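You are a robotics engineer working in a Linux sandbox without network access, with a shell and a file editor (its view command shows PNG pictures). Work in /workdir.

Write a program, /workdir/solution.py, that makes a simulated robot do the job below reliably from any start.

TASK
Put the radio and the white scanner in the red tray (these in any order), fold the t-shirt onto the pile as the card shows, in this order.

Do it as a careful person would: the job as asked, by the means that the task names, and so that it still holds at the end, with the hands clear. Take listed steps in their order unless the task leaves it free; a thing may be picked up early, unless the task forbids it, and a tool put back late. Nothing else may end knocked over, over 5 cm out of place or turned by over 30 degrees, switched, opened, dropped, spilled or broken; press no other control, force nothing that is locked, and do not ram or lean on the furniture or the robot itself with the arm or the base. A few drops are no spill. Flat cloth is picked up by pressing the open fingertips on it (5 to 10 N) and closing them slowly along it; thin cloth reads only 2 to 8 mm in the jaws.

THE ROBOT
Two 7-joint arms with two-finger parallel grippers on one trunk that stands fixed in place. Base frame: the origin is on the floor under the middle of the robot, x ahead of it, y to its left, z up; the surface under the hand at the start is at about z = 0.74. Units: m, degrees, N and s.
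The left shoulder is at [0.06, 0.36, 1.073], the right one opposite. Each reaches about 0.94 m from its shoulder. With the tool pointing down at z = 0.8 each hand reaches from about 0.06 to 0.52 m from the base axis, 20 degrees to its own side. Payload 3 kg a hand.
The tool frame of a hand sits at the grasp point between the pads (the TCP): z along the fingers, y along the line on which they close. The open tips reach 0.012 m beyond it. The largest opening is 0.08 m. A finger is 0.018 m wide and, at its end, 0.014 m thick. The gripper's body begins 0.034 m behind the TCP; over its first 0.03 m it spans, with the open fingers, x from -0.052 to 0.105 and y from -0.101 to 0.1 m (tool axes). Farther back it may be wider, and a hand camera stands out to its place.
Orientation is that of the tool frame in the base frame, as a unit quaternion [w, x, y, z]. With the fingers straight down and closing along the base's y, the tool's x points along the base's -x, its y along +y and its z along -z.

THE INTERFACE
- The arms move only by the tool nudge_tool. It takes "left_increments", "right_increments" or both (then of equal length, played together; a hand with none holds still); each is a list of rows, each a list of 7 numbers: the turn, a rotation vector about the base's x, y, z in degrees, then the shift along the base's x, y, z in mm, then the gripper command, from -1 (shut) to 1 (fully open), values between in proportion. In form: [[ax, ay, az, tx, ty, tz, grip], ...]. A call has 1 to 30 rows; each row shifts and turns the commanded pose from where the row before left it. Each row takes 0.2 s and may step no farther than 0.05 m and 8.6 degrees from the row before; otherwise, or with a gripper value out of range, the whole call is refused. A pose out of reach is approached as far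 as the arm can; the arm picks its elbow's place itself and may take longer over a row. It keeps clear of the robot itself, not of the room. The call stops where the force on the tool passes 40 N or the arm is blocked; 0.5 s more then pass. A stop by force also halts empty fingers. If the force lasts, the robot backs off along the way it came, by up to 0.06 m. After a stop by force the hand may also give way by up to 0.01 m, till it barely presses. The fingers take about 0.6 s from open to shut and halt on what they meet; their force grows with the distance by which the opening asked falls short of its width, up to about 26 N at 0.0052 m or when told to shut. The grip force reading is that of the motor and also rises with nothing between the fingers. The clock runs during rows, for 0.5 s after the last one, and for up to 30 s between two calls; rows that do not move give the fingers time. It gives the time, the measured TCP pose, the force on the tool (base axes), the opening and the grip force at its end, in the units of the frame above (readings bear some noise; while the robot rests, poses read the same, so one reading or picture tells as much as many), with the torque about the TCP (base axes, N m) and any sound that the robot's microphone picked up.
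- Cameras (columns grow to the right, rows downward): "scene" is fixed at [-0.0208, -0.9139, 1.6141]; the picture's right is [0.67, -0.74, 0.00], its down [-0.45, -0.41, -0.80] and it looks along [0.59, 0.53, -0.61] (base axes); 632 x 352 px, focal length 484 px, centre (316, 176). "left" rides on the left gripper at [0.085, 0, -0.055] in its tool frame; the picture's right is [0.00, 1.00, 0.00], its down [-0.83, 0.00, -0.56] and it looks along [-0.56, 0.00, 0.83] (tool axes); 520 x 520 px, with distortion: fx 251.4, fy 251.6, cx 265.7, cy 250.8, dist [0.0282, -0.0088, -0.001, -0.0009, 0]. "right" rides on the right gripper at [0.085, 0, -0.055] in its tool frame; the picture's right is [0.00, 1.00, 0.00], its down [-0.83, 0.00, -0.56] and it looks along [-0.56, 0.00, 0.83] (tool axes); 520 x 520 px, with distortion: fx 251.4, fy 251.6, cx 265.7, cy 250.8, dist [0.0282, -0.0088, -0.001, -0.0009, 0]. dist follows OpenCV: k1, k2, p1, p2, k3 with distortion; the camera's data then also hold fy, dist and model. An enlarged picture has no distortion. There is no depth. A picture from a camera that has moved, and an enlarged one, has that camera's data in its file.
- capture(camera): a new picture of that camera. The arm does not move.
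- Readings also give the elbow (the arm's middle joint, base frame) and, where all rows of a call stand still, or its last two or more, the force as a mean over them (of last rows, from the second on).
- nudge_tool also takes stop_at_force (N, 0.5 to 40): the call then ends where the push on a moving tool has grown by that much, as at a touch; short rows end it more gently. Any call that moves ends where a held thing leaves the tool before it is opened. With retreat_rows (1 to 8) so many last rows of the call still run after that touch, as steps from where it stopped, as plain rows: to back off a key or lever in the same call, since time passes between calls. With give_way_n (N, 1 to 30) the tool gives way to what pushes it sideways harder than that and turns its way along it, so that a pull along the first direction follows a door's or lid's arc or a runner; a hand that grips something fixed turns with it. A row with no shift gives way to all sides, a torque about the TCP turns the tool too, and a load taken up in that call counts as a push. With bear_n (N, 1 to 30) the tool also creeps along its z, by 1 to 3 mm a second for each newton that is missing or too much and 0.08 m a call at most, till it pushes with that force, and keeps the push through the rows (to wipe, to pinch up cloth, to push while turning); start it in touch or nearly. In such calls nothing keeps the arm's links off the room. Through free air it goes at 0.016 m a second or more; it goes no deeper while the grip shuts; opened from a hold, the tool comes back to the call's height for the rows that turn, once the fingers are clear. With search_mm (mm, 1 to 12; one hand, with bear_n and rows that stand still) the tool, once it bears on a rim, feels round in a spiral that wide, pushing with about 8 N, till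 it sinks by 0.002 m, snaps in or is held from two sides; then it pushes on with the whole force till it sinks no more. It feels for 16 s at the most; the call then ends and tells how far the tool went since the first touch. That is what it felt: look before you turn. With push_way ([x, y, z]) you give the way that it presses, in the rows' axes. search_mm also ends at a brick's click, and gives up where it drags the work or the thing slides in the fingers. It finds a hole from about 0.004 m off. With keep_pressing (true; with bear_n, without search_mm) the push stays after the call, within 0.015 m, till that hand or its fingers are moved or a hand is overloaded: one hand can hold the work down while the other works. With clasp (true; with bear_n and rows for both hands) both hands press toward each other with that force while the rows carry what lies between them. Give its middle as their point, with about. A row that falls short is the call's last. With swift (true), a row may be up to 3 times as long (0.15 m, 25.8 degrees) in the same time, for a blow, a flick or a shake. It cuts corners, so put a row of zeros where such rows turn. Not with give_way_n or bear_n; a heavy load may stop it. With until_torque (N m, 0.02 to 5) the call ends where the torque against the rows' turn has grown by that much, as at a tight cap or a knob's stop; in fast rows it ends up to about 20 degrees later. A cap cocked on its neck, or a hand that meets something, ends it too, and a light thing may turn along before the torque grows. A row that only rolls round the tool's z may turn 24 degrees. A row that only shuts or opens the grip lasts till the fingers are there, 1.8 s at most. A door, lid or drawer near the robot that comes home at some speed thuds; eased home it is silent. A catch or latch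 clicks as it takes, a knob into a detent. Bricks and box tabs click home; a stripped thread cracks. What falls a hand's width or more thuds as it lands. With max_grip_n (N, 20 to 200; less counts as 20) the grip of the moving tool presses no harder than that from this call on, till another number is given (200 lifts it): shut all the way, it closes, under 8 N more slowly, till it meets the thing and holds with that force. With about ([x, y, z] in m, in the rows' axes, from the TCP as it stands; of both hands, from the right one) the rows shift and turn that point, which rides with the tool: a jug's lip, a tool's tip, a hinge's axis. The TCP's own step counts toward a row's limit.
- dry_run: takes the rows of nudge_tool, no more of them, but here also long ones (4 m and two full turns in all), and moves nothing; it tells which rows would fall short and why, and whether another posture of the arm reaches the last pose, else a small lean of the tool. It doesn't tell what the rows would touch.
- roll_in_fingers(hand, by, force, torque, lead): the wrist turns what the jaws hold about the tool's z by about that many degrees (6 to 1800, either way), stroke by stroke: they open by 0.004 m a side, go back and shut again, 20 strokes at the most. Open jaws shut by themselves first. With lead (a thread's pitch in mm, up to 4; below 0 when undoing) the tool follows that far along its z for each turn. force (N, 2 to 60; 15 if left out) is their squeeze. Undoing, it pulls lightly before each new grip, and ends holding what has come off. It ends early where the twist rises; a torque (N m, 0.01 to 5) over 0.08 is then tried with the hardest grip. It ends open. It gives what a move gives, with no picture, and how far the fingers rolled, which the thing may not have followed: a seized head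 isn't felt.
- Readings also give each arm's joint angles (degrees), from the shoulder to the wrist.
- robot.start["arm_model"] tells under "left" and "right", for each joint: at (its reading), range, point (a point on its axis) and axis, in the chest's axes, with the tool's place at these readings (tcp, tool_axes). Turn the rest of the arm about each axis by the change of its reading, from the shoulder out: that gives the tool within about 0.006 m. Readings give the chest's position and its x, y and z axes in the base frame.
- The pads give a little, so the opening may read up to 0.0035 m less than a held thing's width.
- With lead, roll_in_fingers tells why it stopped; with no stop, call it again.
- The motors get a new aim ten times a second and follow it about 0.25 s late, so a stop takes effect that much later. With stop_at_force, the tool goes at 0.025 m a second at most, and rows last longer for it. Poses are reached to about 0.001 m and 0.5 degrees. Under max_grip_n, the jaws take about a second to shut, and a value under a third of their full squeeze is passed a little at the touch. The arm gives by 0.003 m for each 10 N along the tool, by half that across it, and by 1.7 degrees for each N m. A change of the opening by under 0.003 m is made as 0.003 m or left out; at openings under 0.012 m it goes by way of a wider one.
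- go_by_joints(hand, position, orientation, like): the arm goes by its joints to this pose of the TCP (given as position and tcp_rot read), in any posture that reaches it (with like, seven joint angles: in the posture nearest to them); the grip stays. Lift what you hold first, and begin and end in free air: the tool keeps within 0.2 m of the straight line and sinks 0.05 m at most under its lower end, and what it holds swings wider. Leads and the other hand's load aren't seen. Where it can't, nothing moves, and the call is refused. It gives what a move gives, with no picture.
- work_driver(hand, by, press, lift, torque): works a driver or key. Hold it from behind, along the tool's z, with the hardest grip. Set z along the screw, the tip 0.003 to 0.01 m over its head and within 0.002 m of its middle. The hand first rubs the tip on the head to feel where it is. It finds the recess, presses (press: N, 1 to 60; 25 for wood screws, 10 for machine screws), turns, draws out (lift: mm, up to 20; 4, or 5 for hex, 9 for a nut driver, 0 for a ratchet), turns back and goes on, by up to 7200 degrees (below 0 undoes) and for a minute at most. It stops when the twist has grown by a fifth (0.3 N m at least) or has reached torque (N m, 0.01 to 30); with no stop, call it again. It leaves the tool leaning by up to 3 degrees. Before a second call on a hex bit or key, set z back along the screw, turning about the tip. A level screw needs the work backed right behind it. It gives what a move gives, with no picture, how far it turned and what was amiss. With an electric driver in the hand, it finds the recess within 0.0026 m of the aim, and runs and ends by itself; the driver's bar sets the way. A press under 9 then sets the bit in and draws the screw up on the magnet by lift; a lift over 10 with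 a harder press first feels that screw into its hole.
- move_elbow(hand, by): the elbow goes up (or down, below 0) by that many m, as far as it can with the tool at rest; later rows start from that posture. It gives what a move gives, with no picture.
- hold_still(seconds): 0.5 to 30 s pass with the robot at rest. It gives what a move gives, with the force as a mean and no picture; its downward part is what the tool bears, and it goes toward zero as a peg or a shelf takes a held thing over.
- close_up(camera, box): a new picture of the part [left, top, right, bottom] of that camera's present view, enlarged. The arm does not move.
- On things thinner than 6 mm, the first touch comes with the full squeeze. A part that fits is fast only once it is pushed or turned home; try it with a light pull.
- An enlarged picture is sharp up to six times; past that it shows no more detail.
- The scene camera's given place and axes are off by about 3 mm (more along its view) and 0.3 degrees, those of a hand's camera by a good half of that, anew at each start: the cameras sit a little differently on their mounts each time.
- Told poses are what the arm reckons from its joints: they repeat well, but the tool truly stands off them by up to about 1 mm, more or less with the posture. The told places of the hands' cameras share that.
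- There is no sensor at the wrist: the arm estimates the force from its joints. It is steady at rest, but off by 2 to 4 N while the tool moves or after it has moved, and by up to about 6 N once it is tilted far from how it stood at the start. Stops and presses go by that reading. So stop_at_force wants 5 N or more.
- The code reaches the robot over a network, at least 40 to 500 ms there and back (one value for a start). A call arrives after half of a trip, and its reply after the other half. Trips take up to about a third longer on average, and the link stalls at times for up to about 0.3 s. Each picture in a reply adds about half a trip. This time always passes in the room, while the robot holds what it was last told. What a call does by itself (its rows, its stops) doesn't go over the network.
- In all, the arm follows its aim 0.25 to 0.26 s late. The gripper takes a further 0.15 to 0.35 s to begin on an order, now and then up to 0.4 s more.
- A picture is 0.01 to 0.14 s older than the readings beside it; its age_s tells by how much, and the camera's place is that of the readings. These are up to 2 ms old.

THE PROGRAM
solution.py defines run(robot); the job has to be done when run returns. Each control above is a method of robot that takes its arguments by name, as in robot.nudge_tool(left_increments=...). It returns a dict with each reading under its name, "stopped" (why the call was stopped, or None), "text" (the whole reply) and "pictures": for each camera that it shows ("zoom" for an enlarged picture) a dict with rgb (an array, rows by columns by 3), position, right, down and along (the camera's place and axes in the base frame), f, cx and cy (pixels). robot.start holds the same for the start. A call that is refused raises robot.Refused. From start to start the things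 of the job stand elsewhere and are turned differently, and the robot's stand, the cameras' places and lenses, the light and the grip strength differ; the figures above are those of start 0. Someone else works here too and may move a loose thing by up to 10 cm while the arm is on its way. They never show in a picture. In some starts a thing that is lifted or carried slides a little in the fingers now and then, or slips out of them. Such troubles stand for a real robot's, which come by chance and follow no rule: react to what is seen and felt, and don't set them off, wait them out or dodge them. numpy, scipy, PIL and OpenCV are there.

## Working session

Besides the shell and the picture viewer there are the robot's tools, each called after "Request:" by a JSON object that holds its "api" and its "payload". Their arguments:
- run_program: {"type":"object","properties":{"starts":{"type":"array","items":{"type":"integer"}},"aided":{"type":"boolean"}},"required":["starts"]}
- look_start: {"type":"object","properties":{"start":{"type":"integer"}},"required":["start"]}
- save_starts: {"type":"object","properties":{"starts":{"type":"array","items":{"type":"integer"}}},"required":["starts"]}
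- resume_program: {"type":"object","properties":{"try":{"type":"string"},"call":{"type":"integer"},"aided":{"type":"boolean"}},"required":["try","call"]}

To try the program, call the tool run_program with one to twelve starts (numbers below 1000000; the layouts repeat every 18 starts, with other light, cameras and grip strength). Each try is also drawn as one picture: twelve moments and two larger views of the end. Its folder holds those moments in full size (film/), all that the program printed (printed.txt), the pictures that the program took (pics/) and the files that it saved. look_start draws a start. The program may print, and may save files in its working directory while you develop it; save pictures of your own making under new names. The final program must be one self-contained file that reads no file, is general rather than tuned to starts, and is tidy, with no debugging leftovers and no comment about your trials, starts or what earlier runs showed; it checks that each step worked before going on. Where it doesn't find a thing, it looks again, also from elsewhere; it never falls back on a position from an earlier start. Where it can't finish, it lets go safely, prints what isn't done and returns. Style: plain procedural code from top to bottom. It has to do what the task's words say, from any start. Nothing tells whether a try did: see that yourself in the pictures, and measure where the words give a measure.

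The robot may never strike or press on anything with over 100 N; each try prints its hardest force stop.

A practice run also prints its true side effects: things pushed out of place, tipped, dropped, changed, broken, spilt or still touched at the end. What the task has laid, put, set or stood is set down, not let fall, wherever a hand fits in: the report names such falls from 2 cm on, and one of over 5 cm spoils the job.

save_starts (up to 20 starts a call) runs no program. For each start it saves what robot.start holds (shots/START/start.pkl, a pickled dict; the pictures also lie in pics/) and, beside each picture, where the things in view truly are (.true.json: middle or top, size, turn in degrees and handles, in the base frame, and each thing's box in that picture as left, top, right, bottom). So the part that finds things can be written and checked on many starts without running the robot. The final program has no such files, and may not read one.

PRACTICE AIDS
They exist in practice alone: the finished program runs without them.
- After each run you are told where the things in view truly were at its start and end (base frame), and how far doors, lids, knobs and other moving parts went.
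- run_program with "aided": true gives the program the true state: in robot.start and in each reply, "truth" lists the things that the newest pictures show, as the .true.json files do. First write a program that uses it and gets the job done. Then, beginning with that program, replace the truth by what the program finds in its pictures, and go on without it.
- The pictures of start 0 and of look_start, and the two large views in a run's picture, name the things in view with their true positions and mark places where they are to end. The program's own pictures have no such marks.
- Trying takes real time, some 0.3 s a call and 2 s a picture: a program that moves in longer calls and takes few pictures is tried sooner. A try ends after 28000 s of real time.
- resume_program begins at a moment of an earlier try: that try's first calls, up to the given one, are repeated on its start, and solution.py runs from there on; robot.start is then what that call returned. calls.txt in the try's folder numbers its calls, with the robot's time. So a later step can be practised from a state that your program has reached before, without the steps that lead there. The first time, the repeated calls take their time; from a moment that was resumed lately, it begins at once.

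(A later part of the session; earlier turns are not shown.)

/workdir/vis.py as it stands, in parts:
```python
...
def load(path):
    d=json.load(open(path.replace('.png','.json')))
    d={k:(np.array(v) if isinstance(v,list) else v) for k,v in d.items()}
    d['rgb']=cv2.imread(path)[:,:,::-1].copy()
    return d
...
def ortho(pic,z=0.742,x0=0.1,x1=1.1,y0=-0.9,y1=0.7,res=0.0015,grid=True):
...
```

View /workdir/tmp/a.png

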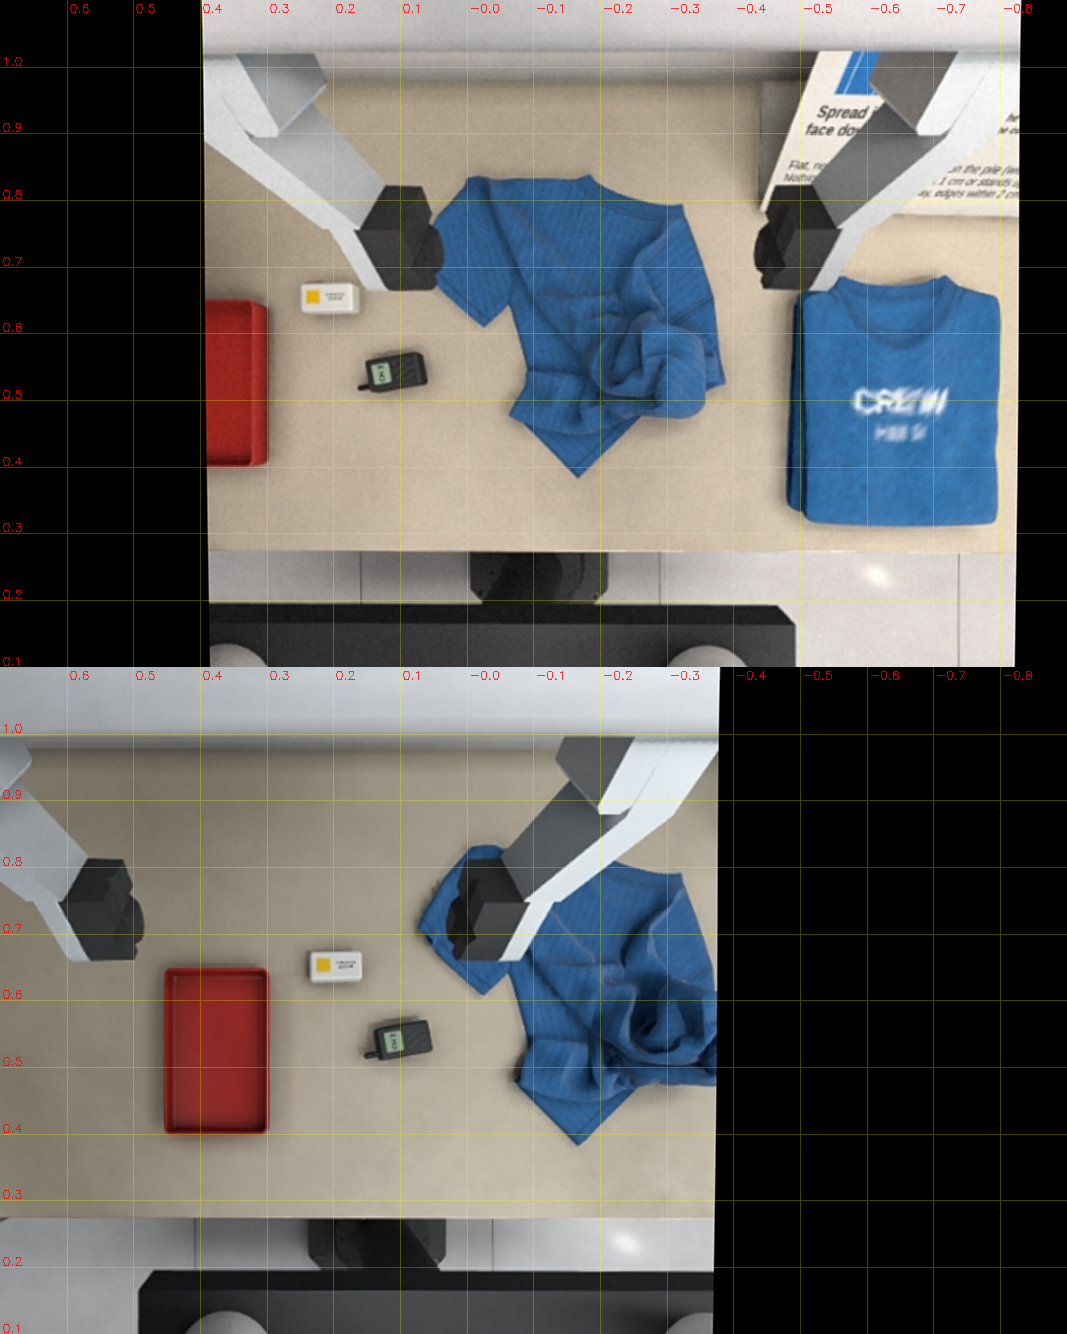

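View /workdir/tmp/c.png

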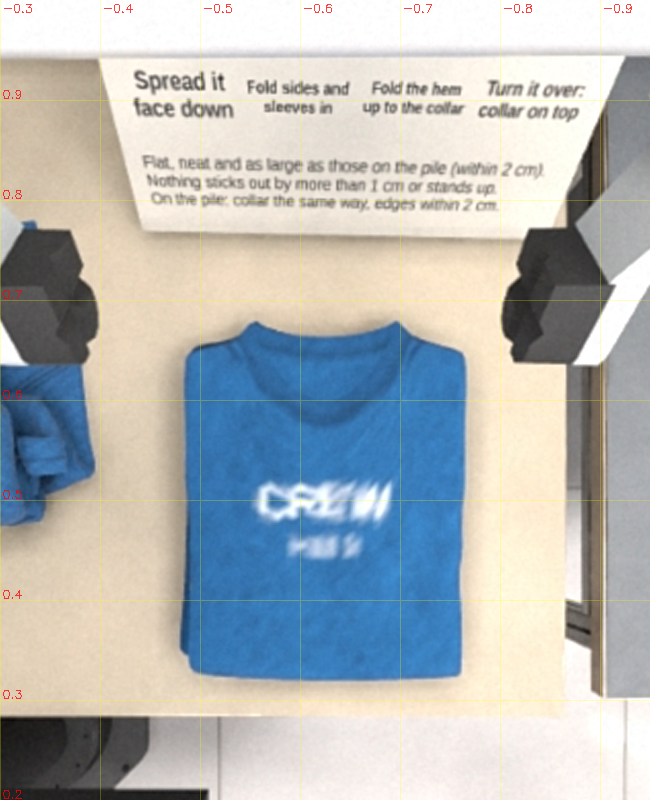

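View /workdir/runs/002_start0/pics/003_zoom.png

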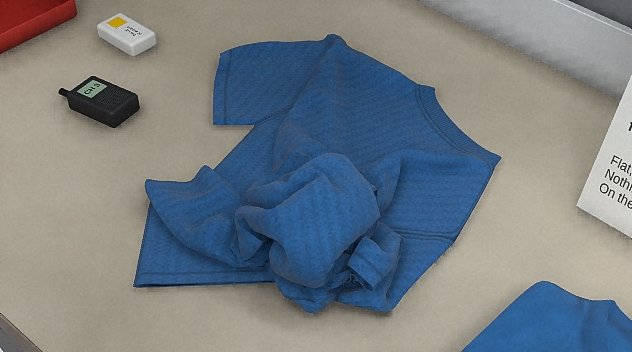

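```bash
cd /workdir
cat > lib.py <<'EOF'
import numpy as np, time, cv2
from scipy.spatial.transform import Rotation as Rot, Slerp
TABLE=0.74
DOWN=Rot.from_quat([0,1,0,0])
SH={'left':np.array([0.06,0.36,1.073]),'right':np.array([0.06,-0.36,1.073])}
S={}
def init(robot):
    S['robot']=robot; S['r']=robot.start; S['t']=time.time()
    S['grip']={h:(1.0 if robot.start[h+'_opening']>0.07 else -1.0 if robot.start[h+'_opening']<0.02 else robot.start[h+'_opening']/0.04-1) for h in SH}
def pos(h): return np.array(S['r'][h+'_position'])
def rot(h):
    q=S['r'][h+'_tcp_rot']; return Rot.from_quat([*q[1:],q[0]])
def ori(yaw=0,lean=0,toward=0):
    """fingers down, turned by yaw about z; tips lean by `lean` toward compass direction `toward`"""
    a=np.radians(toward)
    return Rot.from_rotvec(np.radians(lean)*np.array([np.sin(a),-np.cos(a),0]))*Rot.from_euler('z',yaw,degrees=True)*DOWN
def log(tag):
    r=S['r']
    print('%-12s t=%.1f real=%.0f'%(tag,r['clock'],time.time()-S['t']),*['%s %s F%s o%.4f'%(h[0],np.round(pos(h),3),r[h+'_wrist_force'],r[h+'_opening']) for h in SH],r['stopped'] or '',flush=True)
def play(paths,tag='',**kw):
    """paths: hand -> list of (p,R,grip), one per row"""
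    n=len(next(iter(paths.values())))
    for i in range(0,n,30):
        args={}
        for h,path in paths.items():
            p,R=(pos(h),rot(h)) if i==0 else path[i-1][:2]
            rows=[]
            for q,Q,g in path[i:i+30]:
                rows.append([*map(float,(Q*R.inv()).as_rotvec(degrees=True)),*map(float,(np.array(q)-p)*1000),float(g)]); p,R=np.array(q),Q
            args[h+'_increments']=rows; S['grip'][h]=rows[-1][6]
        S['r']=S['robot'].nudge_tool(**args,**kw); log(tag)
        if S['r']['stopped']: break
    return S['r']
def move(tag='',step=0.045,rows=1,left=None,right=None,**kw):
    """left/right: list of waypoints (p,R,grip) with None = keep; equal counts"""
    W={h:w for h,w in (('left',left),('right',right)) if w is not None}
    W={h:([w] if isinstance(w,tuple) else w) for h,w in W.items()}
    cur={h:(pos(h),rot(h),S['grip'][h]) for h in W}; paths={h:[] for h in W}
    for k in range(len(next(iter(W.values())))):
        nxt={h:tuple(c if w is None else w for c,w in zip(cur[h],list(W[h][k])+[None]*3)) for h in W}
        n=max(rows,*[int(np.ceil(max(np.linalg.norm(np.array(nxt[h][0])-cur[h][0])/step,np.degrees((nxt[h][1]*cur[h][1].inv()).magnitude())/8))) for h in W])
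        for h in W:
            p0,R0,g0=cur[h]; p1,R1,g1=nxt[h]; rv=(R1*R0.inv()).as_rotvec()
            for i in range(1,n+1):
                t=i/n; paths[h].append((np.array(p0)*(1-t)+np.array(p1)*t,Rot.from_rotvec(rv*t)*R0,g0*(1-t)+g1*t))
        cur=nxt
    return play(paths,tag,**kw)
def snap(cam):
    r=S['robot'].capture(camera=cam)
    if 'truth' in r:
        for t in r['truth']:
            if t['name']=='blue t-shirt': print('   truth',{k:v for k,v in t.items() if k not in('name','box')})
    return r['pictures'][cam]
def truth(name):
    return [t for t in S['robot'].start['truth'] if t['name']==name and 'centre' in t][0]
def stow():
    tray=truth('red tray')['centre']
    for name,dx in (('radio',-0.055),('white scanner',0.055)):
        t=truth(name); c=np.array(t['centre']); yaw=(t['yaw']+90)%180-90
        R=ori(yaw)
        move('above',left=(c+[0,0,0.12],R,1)); move('down',left=([*c[:2],0.756],R,1))
        move('shut',left=(None,None,-1),rows=1)
        yaw2=90 if yaw>45 else -90 if yaw<-45 else 0
        g=np.array([tray[0]+dx,tray[1],0.762])
        move('carry',left=[([*c[:2],0.85],),(g+[0,0,0.09],ori(yaw2)),(g,)])
        move('open',left=(None,None,0.6)); move('up',left=(g+[0,0,0.15],))
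EOF
cat > exp.py <<'EOF'
def run(robot):
    init(robot)
    print(robot.start['truth'])
    stow()
    RL=ori(0,15,-20); RR=ori(0,0,0)
    pl=np.array([0.80,-0.04,0.765]); pr=np.array([0.70,-0.33,0.765])
    RR=ori(0,0,0)
    move('above',left=[([0.6,0.1,0.95],ori(0),1),(pl+[0,0,0.1],ori(60,15,-30),0.5),(pl,)],right=[([0.65,-0.35,0.95],RR,0.5),(pr+[0,0,0.1],ori(-70),0.5),(pr,)])
    snap('scene')
    for h in SH:
        r=move('touch',**{h:(pos(h)+[0,0,-0.03],)},step=0.005,stop_at_force=6)
        print(r['text'])
        snap(h)
        g=S['grip'][h]
        r=play({h:[(pos(h),rot(h),g+(-1-g)*i/10) for i in range(1,11)]+[(pos(h),rot(h),-1)]*2},'pinch',bear_n=7)
        print(r['text'])
        snap(h)
    move('lift',left=(pos('left')+[-0.03,0,0.08],),right=(pos('right')+[-0.03,0,0.08],),step=0.02)
    snap('scene'); snap('left'); snap('right')
    move('lift',left=([0.6,0.1,1.1],ori(70)),right=([0.6,-0.22,1.1],ori(-70)),step=0.04)
    snap('scene')
    move('lift',left=([0.5,0.1,1.42],ori(70,30,0)),right=([0.5,-0.22,1.42],ori(-70,30,0)),step=0.04)
    snap('scene'); snap('left'); snap('right')
EOF
cat lib.py exp.py > solution.py
```

```text
(no output)
```

Request:
{"api": "run_program", "payload": {"starts": [0], "aided": true}}

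```text
start 0: the program ran to its end; ended at 66 s after 32 calls; force stops 0; side effects: cs tee is still touched; picture: runs/003_start0/film.png
truly, at the start (base frame, m): radio middle [0.536, 0.11, 0.753], turned 100.0 degrees; red tray top [0.52, 0.37, 0.744], turned -90.0 degrees; white scanner middle [0.646, 0.198, 0.751], turned 91.0 degrees; blue t-shirt middle [0.598, -0.207, 0.762], its own corners (two of the hem, then the upper outer ends) [[0.565, -0.283, 0.743], [0.381, -0.166, 0.742], [0.73, 0.066, 0.748], [0.513, -0.348, 0.741]], the middle of its top edge [0.802, -0.24, 0.742], 37% lying open; red tray middle [0.52, 0.37, 0.755], turned -90.0 degrees
truly, at the end (base frame, m): radio middle [0.465, 0.369, 0.757], turned 91.0 degrees; red tray top [0.52, 0.37, 0.744], turned -90.0 degrees; blue t-shirt middle [0.496, -0.054, 1.162], its own corners (two of the hem, then the upper outer ends) [[0.447, -0.217, 0.797], [0.414, 0.131, 0.846], [0.505, 0.15, 1.284], [0.451, -0.207, 1.208]], the middle of its top edge [0.539, -0.108, 1.414], 12% lying open
'corners': [[0.381, -0.166, 0.742], [0.539, -0.383, 0.744], [0.798, -0.181, 0.789], [0.723, 0.072, 0.742]], 'top_z': 0.855, 'own_corners': [[0.565, -0.283, 0.743], [0.381, -0.166, 0.742], [0.744, 0.055, 0.744], [0.516, -0.35, 0.741]], 'lies_open': 0.32, 'neck': [0.752, -0.245, 0.8]}
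   truth {'centre': [0.596, -0.208, 0.773], 'corners': [[0.381, -0.166, 0.742], [0.539, -0.383, 0.744], [0.798, -0.181, 0.788], [0.723, 0.072, 0.742]], 'top_z': 0.855, 'own_corners': [[0.565, -0.283, 0.743], [0.381, -0.166, 0.742], [0.744, 0.055, 0.744], [0.516, -0.35, 0.741]], 'lies_open': 0.32, 'neck': [0.752, -0.245, 0.799]}
   truth {'centre': [0.596, -0.208, 0.773], 'corners': [[0.381, -0.166, 0.742], [0.539, -0.383, 0.744], [0.798, -0.181, 0.788], [0.723, 0.072, 0.742]], 'top_z': 0.855, 'own_corners': [[0.565, -0.283, 0.743], [0.381, -0.166, 0.742], [0.744, 0.055, 0.744], [0.516, -0.35, 0.741]], 'lies_open': 0.32, 'neck': [0.752, -0.245, 0.799]}
lift         t=61.3 real=234 l [0.601 0.099 1.098] F[-3.8, 0.1, -0.9] o0.0039 r [ 0.601 -0.22   1.1  ] F[0.6, 0.0, -0.3] o0.0036 
   truth {'centre': [0.565, -0.12, 0.897], 'corners': [[0.381, -0.166, 0.742], [0.489, -0.329, 0.746], [0.642, 0.07, 0.924], [0.606, 0.143, 1.022]], 'top_z': 1.116, 'own_corners': [[0.567, -0.281, 0.742], [0.381, -0.166, 0.742], [0.604, 0.137, 0.958], [0.549, -0.199, 0.887]], 'lies_open': 0.2, 'neck': [0.635, -0.11, 1.079]}
lift         t=64.4 real=267 l [0.5   0.101 1.421] F[-1.7, 3.2, 0.3] o0.0039 r [ 0.5   -0.219  1.42 ] F[1.0, -0.2, -1.9] o0.0036 
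   truth {'centre': [0.492, -0.055, 1.162], 'corners': [[0.439, 0.152, 0.846], [0.431, -0.22, 0.814], [0.55, -0.24, 1.2], [0.519, 0.148, 1.306]], 'top_z': 1.434, 'own_corners': [[0.437, -0.22, 0.798], [0.439, 0.152, 0.846], [0.509, 0.15, 1.284], [0.448, -0.208, 1.209]], 'lies_open': 0.12, 'neck': [0.538, -0.108, 1.414]}
   truth {'centre': [0.5, -0.052, 1.162], 'corners': [[0.45, 0.179, 0.848], [0.488, -0.263, 1.159], [0.567, -0.23, 1.2], [0.517, 0.148, 1.306]], 'top_z': 1.434, 'own_corners': [[0.468, -0.217, 0.795], [0.45, 0.179, 0.848], [0.507, 0.15, 1.284], [0.456, -0.207, 1.207]], 'lies_open': 0.11, 'neck': [0.538, -0.108, 1.414]}
   truth {'centre': [0.498, -0.055, 1.162], 'corners': [[0.428, 0.128, 0.844], [0.48, -0.264, 1.16], [0.561, -0.233, 1.199], [0.513, 0.148, 1.306]], 'top_z': 1.434, 'own_corners': [[0.448, -0.216, 0.797], [0.428, 0.128, 0.844], [0.502, 0.149, 1.284], [0.451, -0.207, 1.208]], 'lies_open': 0.11, 'neck': [0.539, -0.108, 1.414]}
```

```bash
cd /workdir; grep -v -e '^left_' -e '^right_' -e chest -e truth runs/003_start0/printed.txt | cut -c1-220; ls runs/003_start0/pics/*.png
cat > sheet.py <<'EOF'
import sys,cv2,numpy as np,glob
# usage: sheet.py out cols height files...
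out,cols,H=sys.argv[1],int(sys.argv[2]),int(sys.argv[3])
ims=[]
for f in sys.argv[4:]:
    im=cv2.imread(f); im=cv2.resize(im,(int(im.shape[1]*H/im.shape[0]),H),interpolation=cv2.INTER_AREA)
    cv2.putText(im,f.split('/')[-1][:-4],(4,16),0,0.5,(0,255,255),1); ims.append(im)
rows=[np.hstack(ims[i:i+cols]) for i in range(0,len(ims),cols)]
W=max(r.shape[1] for r in rows)
cv2.imwrite(out,np.vstack([np.pad(r,((0,0),(0,W-r.shape[1]),(0,0))) for r in rows]))
EOF
python3 sheet.py tmp/a.png 4 352 $(ls runs/003_start0/pics/*.png | tail -n +4)
```

```text
[{'name': 'radio', 'centre': [0.536, 0.11, 0.753], 'size': [0.099, 0.048, 0.026], 'yaw': 100.0, 'tilt': 0, 'foot_top_z': [0.74, 0.766]}, {'name': 'red tray', 'top': [0.52, 0.37, 0.744], 'size': [0.14, 0.23], 'yaw': -90.0
above        t=2.7 real=2 l [0.536 0.11  0.873] F[-2.8, 3.3, 1.8] o0.0801 r [ 0.534 -0.126  1.115] F[-1.0, 0.7, 1.2] o0.0801 
down         t=4.5 real=3 l [0.536 0.11  0.756] F[-2.8, 2.5, 2.5] o0.0801 r [ 0.534 -0.126  1.115] F[-1.0, -0.1, 1.8] o0.0801 
shut         t=6.6 real=4 l [0.536 0.11  0.755] F[-3.0, 2.8, 1.8] o0.0478 r [ 0.534 -0.126  1.115] F[-1.0, 0.0, 1.7] o0.0801 
carry        t=9.8 real=8 l [0.466 0.37  0.762] F[-1.4, -0.1, -1.8] o0.0478 r [ 0.535 -0.126  1.115] F[-2.1, -0.3, 0.5] o0.0801 
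open         t=11.2 real=10 l [0.466 0.37  0.762] F[-1.9, 0.1, -0.5] o0.0640 r [ 0.534 -0.126  1.115] F[-1.8, -1.1, 0.7] o0.0801 
up           t=13.0 real=11 l [0.465 0.37  0.912] F[-1.0, 1.4, 0.2] o0.0640 r [ 0.534 -0.126  1.115] F[0.5, -0.4, 0.3] o0.0801 
above        t=15.2 real=13 l [0.646 0.197 0.871] F[-1.9, 1.6, 1.1] o0.0798 r [ 0.535 -0.127  1.115] F[-0.7, -1.0, 1.5] o0.0801 
down         t=17.0 real=14 l [0.646 0.198 0.756] F[-4.4, 0.4, 1.9] o0.0798 r [ 0.534 -0.127  1.115] F[-0.2, 0.4, 1.7] o0.0801 
shut         t=19.4 real=16 l [0.646 0.198 0.756] F[-4.5, 0.0, 2.0] o0.0416 r [ 0.534 -0.127  1.115] F[-0.4, 0.4, 1.7] o0.0801 
carry        t=22.3 real=20 l [0.576 0.37  0.763] F[-2.2, 0.5, 0.7] o0.0416 r [ 0.534 -0.127  1.115] F[-1.9, -0.5, 0.5] o0.0801 
open         t=23.7 real=21 l [0.576 0.37  0.762] F[-2.1, 0.9, 0.8] o0.0637 r [ 0.534 -0.126  1.115] F[-1.1, -1.3, 0.0] o0.0801 
up           t=25.4 real=22 l [0.574 0.37  0.911] F[-1.6, 1.8, 1.0] o0.0637 r [ 0.534 -0.126  1.115] F[-1.4, 0.7, -1.3] o0.0801 
above        t=31.5 real=31 l [ 0.8   -0.04   0.766] F[-2.6, 1.4, 3.5] o0.0590 r [ 0.7   -0.33   0.766] F[-1.0, -1.9, 0.2] o0.0590 
touch        t=33.6 real=44 l [ 0.8   -0.041  0.765] F[-4.0, 1.5, 4.3] o0.0590 r [ 0.7   -0.33   0.766] F[-1.7, -1.8, 0.1] o0.0590 stopped in row 3 (left hand): the force on the tool changed by as much as was asked; the 
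clock: 33.6
left joints allow a turn about the tool's z of: [310.0, -30.0]
stopped in row 3 (left hand): the force on the tool changed by as much as was asked; the commanded pose now lies on the row's line, as far along as the tool got
pinch        t=39.7 real=81 l [ 0.803 -0.042  0.758] F[-4.6, 1.3, 6.2] o0.0039 r [ 0.7   -0.33   0.766] F[-2.4, -1.9, 0.0] o0.0590 
clock: 39.7
left joints allow a turn about the tool's z of: [300.0, -30.0]
touch        t=42.1 real=97 l [ 0.803 -0.042  0.759] F[-2.3, 0.3, 2.9] o0.0039 r [ 0.7   -0.33   0.755] F[-0.5, -1.6, 1.9] o0.0590 stopped in row 5 (right hand): the force on the tool changed by as much as was asked; the
clock: 42.1
right joints allow a turn about the tool's z of: [80.0, -310.0]
stopped in row 5 (right hand): the force on the tool changed by as much as was asked; the commanded pose now lies on the row's line, as far along as the tool got
pinch        t=54.4 real=177 l [ 0.803 -0.042  0.759] F[-1.8, -0.2, 1.9] o0.0039 r [ 0.701 -0.33   0.755] F[-1.9, -0.1, 7.1] o0.0039 
clock: 54.4
right joints allow a turn about the tool's z of: [80.0, -310.0]
lift         t=57.0 real=199 l [ 0.773 -0.042  0.838] F[-2.7, 2.6, 0.5] o0.0039 r [ 0.67  -0.33   0.832] F[-0.7, -1.0, 1.4] o0.0036 
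lift         t=61.3 real=234 l [0.601 0.099 1.098] F[-3.8, 0.1, -0.9] o0.0039 r [ 0.601 -0.22   1.1  ] F[0.6, 0.0, -0.3] o0.0036 
lift         t=64.4 real=267 l [0.5   0.101 1.421] F[-1.7, 3.2, 0.3] o0.0039 r [ 0.5   -0.219  1.42 ] F[1.0, -0.2, -1.9] o0.0036 
runs/003_start0/pics/000_left.png
runs/003_start0/pics/000_right.png
runs/003_start0/pics/000_scene.png
runs/003_start0/pics/019_scene.png
runs/003_start0/pics/021_left.png
runs/003_start0/pics/024_left.png
runs/003_start0/pics/026_right.png
runs/003_start0/pics/029_right.png
runs/003_start0/pics/031_scene.png
runs/003_start0/pics/032_left.png
runs/003_start0/pics/033_right.png
runs/003_start0/pics/035_scene.png
runs/003_start0/pics/037_scene.png
runs/003_start0/pics/038_left.png
runs/003_start0/pics/039_right.png
```

View /workdir/tmp/a.png

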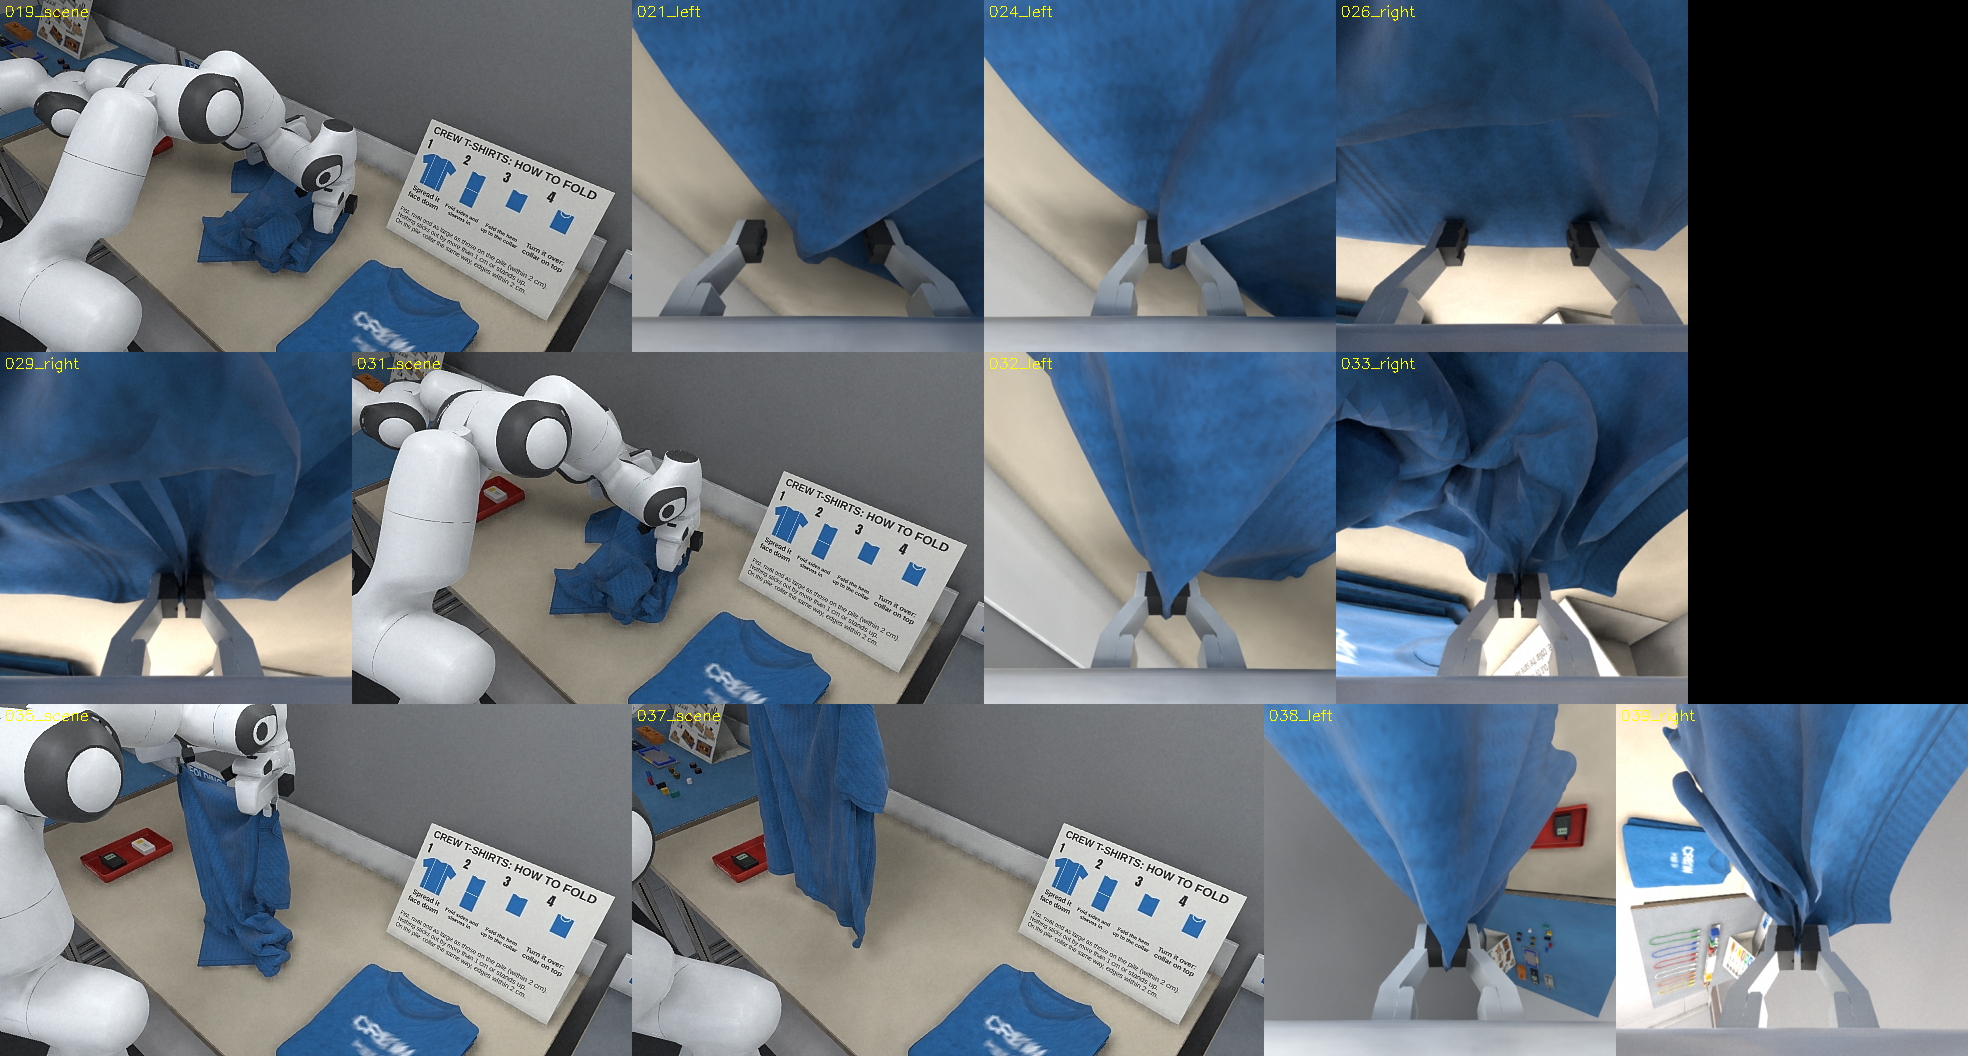

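```bash
cd /workdir
cat >> lib.py <<'EOF'
def g(w): return w/0.04-1
def unit(a): return np.array([np.cos(np.radians(a)),np.sin(np.radians(a)),0])
def ang(v): return np.degrees(np.arctan2(v[1],v[0]))
def lean_for(h,p):
    d=np.hypot(*(np.array(p[:2])-SH[h][:2]))
    return float(np.interp(d,[0.77,0.84,0.87],[0,20,35])),ang(np.array(p[:2])-SH[h][:2])
def pinch(tag='pinch',w=0.035,z=0.7535,**hands):
    """hands: h=(xy,R); from above"""
    W={}
    for h,(p,R) in hands.items():
        W[h]=[([p[0],p[1],z+0.05],R,g(w)),([p[0],p[1],z+0.006],)]
    move(tag+' near',**W)
    play({h:[([p[0],p[1],z+0.002],R,g(w)),([p[0],p[1],z],R,g(w)),([p[0],p[1],z],R,g(w)),([p[0],p[1],z],R,g(w))] for h,(p,R) in hands.items()},tag+' press')
    play({h:[(pos(h),rot(h),g(w*k)) for k in (0.6,0.25,0)] for h in hands},tag+' shut')
def survey(h,x=0.5,y=-0.1,z=1.25,other=None):
    W={h:([x,y,z],ori(0,34,0),-1)}
    if other: W['left' if h=='right' else 'right']=other
    move('survey',**W)
    return snap(h)
EOF
cat > exp.py <<'EOF'
def run(robot):
    init(robot)
    stow()
    sh=truth('blue t-shirt'); tray=truth('red tray')['centre']
    xe=tray[0]-0.245; dy=tray[1]-0.37
    H=np.array(sh['own_corners'][1]); T=np.array(sh['own_corners'][2])
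    a=ang(T-H)-33.6
    pT=T+0.028*unit(a-85); pH=H+0.035*unit(a)
    l,t=lean_for('right',pT)
    RT=ori(t,l,t)
    move('park',left=([0.45,0.42,1.0],ori(0),g(0.035)),right=([pT[0]-0.05,pT[1]-0.05,0.95],RT,g(0.035)))
    pinch(right=(pT,RT)); snap('right')
    rT=(a+139)-35
    move('carryT',right=[(pos('right')+[0,0,0.08],),([T[0]-0.08,T[1]-0.47,1.02],ori(t-rT))])
    snap('scene')
    move('toH',left=([pH[0],pH[1],0.9],ori(a)))
    snap('left')
    pinch(left=(pH,ori(a))); snap('left')
    yT=-0.30+dy; yH=yT+0.54
    move('lift',left=[(pos('left')+[0,0.02,0.1],),([xe+0.15,yH-0.1,1.1],ori(-90)),([xe+0.1,yH,1.42],ori(-135))],right=[(pos('right')+[0,0,0.03],),([xe+0.25,yT-0.05,1.25],),([xe+0.1,yT,1.50],)])
    snap('scene')
    move('back',left=[([xe-0.02,yH,1.42],),([xe-0.02,yH,1.25],)],right=[([xe-0.02,yT,1.50],),([xe-0.02,yT,1.33],)],step=0.03)
    snap('scene')
    RL=ori(-135,20,0); RR=ori(t-rT,20,0)
    move('lay',left=[([xe+0.2,yH,1.05],),([xe+0.4,yH,0.85],RL),([xe+0.50,yH,0.775],)],right=[([xe+0.24,yT,1.12],),([xe+0.47,yT,0.88],RR),([min(xe+0.60,0.88),yT,0.775],)],step=0.04)
    snap('scene')
    move('open',left=(None,None,g(0.03)),right=(None,None,g(0.03)))
    move('up',left=(pos('left')+[-0.02,0,0.1],),right=(pos('right')+[-0.02,0,0.1],))
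    survey('right',x=xe+0.3,y=-0.1+dy,other=([0.45,0.45,1.1],ori(0),1))
    snap('scene')
EOF
cat lib.py exp.py > solution.py
```

```text
(no output)
```

Request:
{"api": "run_program", "payload": {"starts": [0,2,3], "aided": true}}

```text
start 0: the program ran to its end; ended at 80 s after 36 calls; force stops 0; side effects: none; picture: runs/004_start0/film.png
truly, at the start (base frame, m): radio middle [0.536, 0.11, 0.753], turned 100.0 degrees; red tray top [0.52, 0.37, 0.744], turned -90.0 degrees; white scanner middle [0.646, 0.198, 0.751], turned 91.0 degrees; blue t-shirt middle [0.598, -0.207, 0.762], its own corners (two of the hem, then the upper outer ends) [[0.565, -0.283, 0.743], [0.381, -0.166, 0.742], [0.73, 0.066, 0.748], [0.513, -0.348, 0.741]], the middle of its top edge [0.802, -0.24, 0.742], 37% lying open; red tray middle [0.52, 0.37, 0.755], turned -90.0 degrees
truly, at the end (base frame, m): radio middle [0.467, 0.369, 0.757], turned 90.0 degrees; red tray top [0.52, 0.37, 0.744], turned -90.0 degrees; white scanner middle [0.575, 0.369, 0.755], turned 90.0 degrees; blue t-shirt middle [0.561, -0.089, 0.746], its own corners (two of the hem, then the upper outer ends) [[0.334, 0.231, 0.742], [0.798, 0.238, 0.741], [0.887, -0.277, 0.754], [0.264, -0.218, 0.708]], the middle of its top edge [0.539, -0.352, 0.742], 87% lying open; red tray middle [0.52, 0.37, 0.755], turned -90.0 degrees
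, [0.513, -0.348, 0.741]], 'lies_open': 0.19, 'neck': [0.777, -0.304, 0.747]}
lift         t=60.5 real=252 l [0.375 0.24  1.418] F[-2.8, -0.7, -0.5] o0.0021 r [ 0.375 -0.3    1.499] F[-0.4, 0.4, 1.0] o0.0021 
   truth {'centre': [0.375, -0.091, 1.169], 'corners': [[0.311, -0.358, 1.212], [0.368, -0.343, 1.349], [0.402, 0.254, 1.367], [0.384, 0.256, 1.393]], 'top_z': 1.496, 'own_corners': [[0.399, 0.228, 0.935], [0.397, 0.257, 1.408], [0.383, -0.296, 1.481], [0.38, -0.215, 0.819]], 'lies_open': 0.1, 'neck': [0.323, -0.323, 1.144]}
back         t=64.1 real=272 l [0.255 0.24  1.25 ] F[-1.9, -1.0, 1.8] o0.0021 r [ 0.255 -0.3    1.33 ] F[-0.2, 0.0, -1.3] o0.0021 
   truth {'centre': [0.257, -0.09, 1.003], 'corners': [[0.195, -0.344, 1.039], [0.25, -0.339, 1.179], [0.282, 0.253, 1.198], [0.264, 0.255, 1.225]], 'top_z': 1.328, 'own_corners': [[0.273, 0.226, 0.767], [0.276, 0.256, 1.239], [0.263, -0.296, 1.313], [0.271, -0.214, 0.704]], 'lies_open': 0.1, 'neck': [0.218, -0.311, 0.973]}
lay          t=70.1 real=313 l [0.775 0.24  0.776] F[-3.4, -0.5, 3.2] o0.0021 r [ 0.876 -0.299  0.777] F[-3.4, -0.1, 0.8] o0.0021 
   truth {'centre': [0.562, -0.092, 0.747], 'corners': [[0.334, 0.231, 0.742], [0.263, -0.236, 0.73], [0.891, -0.304, 0.763], [0.793, 0.254, 0.779]], 'top_z': 0.779, 'own_corners': [[0.334, 0.231, 0.742], [0.793, 0.251, 0.766], [0.886, -0.295, 0.764], [0.263, -0.218, 0.708]], 'lies_open': 0.86, 'neck': [0.539, -0.352, 0.742]}
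open         t=72.3 real=329 l [0.775 0.24  0.776] F[-2.2, 1.0, 2.9] o0.0299 r [ 0.876 -0.3    0.776] F[-0.4, -0.7, -1.2] o0.0302 
up           t=74.0 real=337 l [0.754 0.24  0.876] F[-3.0, 2.3, 2.6] o0.0299 r [ 0.856 -0.3    0.876] F[0.6, -1.6, -0.7] o0.0302 
survey       t=78.7 real=341 l [0.451 0.45  1.1  ] F[-1.5, 0.1, -1.3] o0.0801 r [ 0.575 -0.1    1.249] F[0.1, -0.4, -3.1] o0.0000 
   truth {'centre': [0.561, -0.089, 0.746], 'corners': [[0.334, 0.231, 0.742], [0.263, -0.235, 0.73], [0.887, -0.289, 0.753], [0.803, 0.248, 0.748]], 'top_z': 0.774, 'own_corners': [[0.334, 0.231, 0.742], [0.798, 0.238, 0.741], [0.887, -0.277, 0.754], [0.264, -0.218, 0.708]], 'lies_open': 0.87, 'neck': [0.539, -0.352, 0.742]}
   truth {'centre': [0.561, -0.089, 0.746], 'corners': [[0.334, 0.231, 0.742], [0.263, -0.235, 0.73], [0.887, -0.289, 0.753], [0.803, 0.248, 0.748]], 'top_z': 0.774, 'own_corners': [[0.334, 0.231, 0.742], [0.798, 0.238, 0.741], [0.887, -0.277, 0.754], [0.264, -0.218, 0.708]], 'lies_open': 0.87, 'neck': [0.539, -0.352, 0.742]}

start 2: the program ran to its end; ended at 76 s after 36 calls; force stops 0; side effects: none; picture: runs/004_start2/film.png
truly, at the start (base frame, m): radio middle [0.3, 0.021, 0.753], turned -95.0 degrees; red tray top [0.47, 0.22, 0.744], turned -90.0 degrees; white scanner middle [0.396, -0.018, 0.751], turned -47.0 degrees; blue t-shirt middle [0.565, -0.345, 0.762], its own corners (two of the hem, then the upper outer ends) [[0.54, -0.424, 0.743], [0.345, -0.327, 0.742], [0.668, -0.06, 0.748], [0.495, -0.494, 0.741]], the middle of its top edge [0.772, -0.357, 0.742], 37% lying open; red tray middle [0.47, 0.22, 0.755], turned -90.0 degrees
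truly, at the end (base frame, m): radio middle [0.415, 0.22, 0.757], turned -90.0 degrees; red tray top [0.47, 0.22, 0.744], turned -90.0 degrees; white scanner middle [0.524, 0.219, 0.755], turned -90.0 degrees; blue t-shirt middle [0.432, -0.451, 0.751], its own corners (two of the hem, then the upper outer ends) [[0.158, -0.38, 0.603], [0.284, -0.422, 0.758], [0.83, -0.449, 0.751], [0.209, -0.504, 0.751]], the middle of its top edge [0.499, -0.449, 0.775], 32% lying open; red tray middle [0.47, 0.22, 0.755], turned -90.0 degrees
95, -0.494, 0.741]], 'lies_open': 0.19, 'neck': [0.723, -0.464, 0.746]}
lift         t=58.4 real=249 l [0.324 0.092 1.417] F[1.6, 1.1, 0.7] o0.0000 r [ 0.325 -0.45   1.499] F[-1.2, -0.7, -0.4] o0.0023 
   truth {'centre': [0.323, -0.454, 1.085], 'corners': [[0.252, -0.379, 0.915], [0.289, -0.536, 0.887], [0.36, -0.535, 0.875], [0.388, -0.365, 0.797]], 'top_z': 1.497, 'own_corners': [[0.405, -0.402, 0.742], [0.336, -0.444, 0.945], [0.334, -0.447, 1.471], [0.314, -0.522, 0.823]], 'lies_open': 0.07, 'neck': [0.276, -0.41, 1.166]}
back         t=61.8 real=278 l [0.205 0.09  1.25 ] F[-0.8, 1.3, 1.2] o0.0000 r [ 0.205 -0.45   1.331] F[-0.3, 0.8, 1.0] o0.0023 
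   truth {'centre': [0.209, -0.452, 0.923], 'corners': [[0.116, -0.432, 0.761], [0.217, -0.554, 0.754], [0.302, -0.474, 0.758], [0.196, -0.339, 0.649]], 'top_z': 1.329, 'own_corners': [[0.19, -0.394, 0.548], [0.202, -0.428, 0.778], [0.212, -0.446, 1.304], [0.203, -0.506, 0.729]], 'lies_open': 0.08, 'neck': [0.147, -0.447, 0.996]}
lay          t=67.5 real=338 l [0.724 0.09  0.776] F[0.8, -0.1, 2.2] o0.0000 r [ 0.825 -0.45   0.777] F[-3.5, 1.8, 0.6] o0.0023 
   truth {'centre': [0.434, -0.45, 0.752], 'corners': [[0.208, -0.527, 0.744], [0.831, -0.469, 0.765], [0.829, -0.426, 0.76], [0.179, -0.333, 0.677]], 'top_z': 0.804, 'own_corners': [[0.153, -0.379, 0.605], [0.285, -0.422, 0.758], [0.833, -0.451, 0.747], [0.209, -0.504, 0.752]], 'lies_open': 0.32, 'neck': [0.501, -0.448, 0.777]}
open         t=69.3 real=353 l [0.725 0.09  0.776] F[-0.1, 1.4, 0.8] o0.0300 r [ 0.826 -0.45   0.776] F[-0.8, 1.7, 1.4] o0.0300 
up           t=70.7 real=360 l [0.705 0.09  0.875] F[1.2, 0.7, -1.4] o0.0300 r [ 0.805 -0.45   0.873] F[0.7, 1.1, -0.5] o0.0300 
survey       t=75.3 real=377 l [0.449 0.45  1.1  ] F[2.6, 0.9, 0.2] o0.0802 r [ 0.525 -0.25   1.253] F[1.5, 1.5, -1.3] o0.0000 
   truth {'centre': [0.432, -0.451, 0.751], 'corners': [[0.208, -0.528, 0.744], [0.817, -0.468, 0.768], [0.81, -0.415, 0.744], [0.181, -0.333, 0.675]], 'top_z': 0.804, 'own_corners': [[0.158, -0.38, 0.603], [0.284, -0.422, 0.758], [0.83, -0.449, 0.751], [0.209, -0.504, 0.751]], 'lies_open': 0.32, 'neck': [0.499, -0.449, 0.775]}
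   truth {'centre': [0.432, -0.451, 0.751], 'corners': [[0.208, -0.528, 0.744], [0.817, -0.468, 0.768], [0.81, -0.415, 0.744], [0.181, -0.333, 0.675]], 'top_z': 0.804, 'own_corners': [[0.158, -0.38, 0.603], [0.284, -0.422, 0.758], [0.83, -0.449, 0.751], [0.209, -0.504, 0.751]], 'lies_open': 0.32, 'neck': [0.499, -0.449, 0.775]}

start 3: the program ran to its end; ended at 84 s after 36 calls; force stops 0; side effects: none; picture: runs/004_start3/film.png
truly, at the start (base frame, m): radio middle [0.556, -0.043, 0.753], turned -142.0 degrees; red tray top [0.67, 0.27, 0.744], turned -90.0 degrees; white scanner middle [0.706, 0.061, 0.751], turned -19.0 degrees; blue t-shirt middle [0.701, -0.306, 0.762], its own corners (two of the hem, then the upper outer ends) [[0.668, -0.382, 0.743], [0.484, -0.265, 0.742], [0.834, -0.033, 0.748], [0.615, -0.447, 0.741]], the middle of its top edge [0.905, -0.34, 0.742], 37% lying open; red tray middle [0.67, 0.27, 0.755], turned -90.0 degrees
truly, at the end (base frame, m): radio middle [0.614, 0.27, 0.757], turned 180.0 degrees; red tray top [0.67, 0.27, 0.744], turned -90.0 degrees; white scanner middle [0.725, 0.27, 0.755], turned 0.0 degrees; blue t-shirt middle [0.651, -0.176, 0.747], its own corners (two of the hem, then the upper outer ends) [[0.446, 0.139, 0.742], [0.912, 0.155, 0.742], [0.922, -0.397, 0.76], [0.413, -0.328, 0.677]], the middle of its top edge [0.617, -0.417, 0.742], 80% lying open
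996], [0.615, -0.447, 0.741]], 'lies_open': 0.19, 'neck': [0.885, -0.391, 0.747]}
lift         t=66.0 real=285 l [0.525 0.141 1.418] F[1.6, -2.0, -0.3] o0.0020 r [ 0.542 -0.407  1.466] F[-1.7, 1.6, -1.5] o0.0020 
   truth {'centre': [0.535, -0.178, 1.148], 'corners': [[0.534, 0.155, 1.392], [0.474, -0.417, 1.172], [0.565, -0.416, 1.042], [0.566, 0.159, 0.932]], 'top_z': 1.462, 'own_corners': [[0.555, 0.157, 0.937], [0.544, 0.162, 1.411], [0.55, -0.398, 1.447], [0.498, -0.294, 0.79]], 'lies_open': 0.1, 'neck': [0.505, -0.405, 1.109]}
back         t=69.4 real=305 l [0.405 0.14  1.25 ] F[0.7, -0.9, 0.2] o0.0020 r [ 0.404 -0.4    1.33 ] F[-2.8, 1.5, 0.8] o0.0020 
   truth {'centre': [0.411, -0.189, 1.001], 'corners': [[0.333, -0.407, 1.037], [0.407, -0.422, 1.225], [0.428, 0.162, 1.216], [0.414, 0.154, 1.224]], 'top_z': 1.326, 'own_corners': [[0.426, 0.132, 0.769], [0.424, 0.161, 1.243], [0.413, -0.391, 1.311], [0.424, -0.331, 0.678]], 'lies_open': 0.09, 'neck': [0.363, -0.389, 0.973]}
lay          t=74.9 real=340 l [0.892 0.14  0.799] F[-1.8, -1.7, -0.5] o0.0020 r [ 0.886 -0.4    0.802] F[-1.1, 0.4, 1.6] o0.0020 
   truth {'centre': [0.651, -0.175, 0.75], 'corners': [[0.453, 0.149, 0.742], [0.405, -0.339, 0.714], [0.888, -0.418, 0.754], [0.906, 0.162, 0.783]], 'top_z': 0.804, 'own_corners': [[0.446, 0.139, 0.742], [0.901, 0.159, 0.796], [0.902, -0.391, 0.787], [0.413, -0.328, 0.677]], 'lies_open': 0.79, 'neck': [0.617, -0.417, 0.742]}
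open         t=76.6 real=351 l [0.893 0.14  0.8  ] F[-1.2, -1.9, -0.4] o0.0303 r [ 0.886 -0.4    0.801] F[-1.3, -0.1, 1.3] o0.0303 
up           t=78.1 real=355 l [0.872 0.14  0.899] F[0.3, -1.8, 0.5] o0.0303 r [ 0.864 -0.4    0.901] F[-1.6, -0.5, 0.7] o0.0303 
survey       t=82.8 real=359 l [0.451 0.45  1.1  ] F[0.8, 0.3, -0.2] o0.0799 r [ 0.725 -0.199  1.249] F[-2.0, -0.3, 0.0] o0.0000 
   truth {'centre': [0.651, -0.176, 0.747], 'corners': [[0.453, 0.149, 0.742], [0.405, -0.339, 0.714], [0.922, -0.397, 0.76], [0.912, 0.155, 0.742]], 'top_z': 0.794, 'own_corners': [[0.446, 0.139, 0.742], [0.912, 0.155, 0.742], [0.922, -0.397, 0.76], [0.413, -0.328, 0.677]], 'lies_open': 0.8, 'neck': [0.617, -0.417, 0.742]}
   truth {'centre': [0.651, -0.176, 0.747], 'corners': [[0.453, 0.149, 0.742], [0.405, -0.339, 0.714], [0.922, -0.397, 0.76], [0.912, 0.155, 0.742]], 'top_z': 0.794, 'own_corners': [[0.446, 0.139, 0.742], [0.912, 0.155, 0.742], [0.922, -0.397, 0.76], [0.413, -0.328, 0.677]], 'lies_open': 0.8, 'neck': [0.617, -0.417, 0.742]}
```

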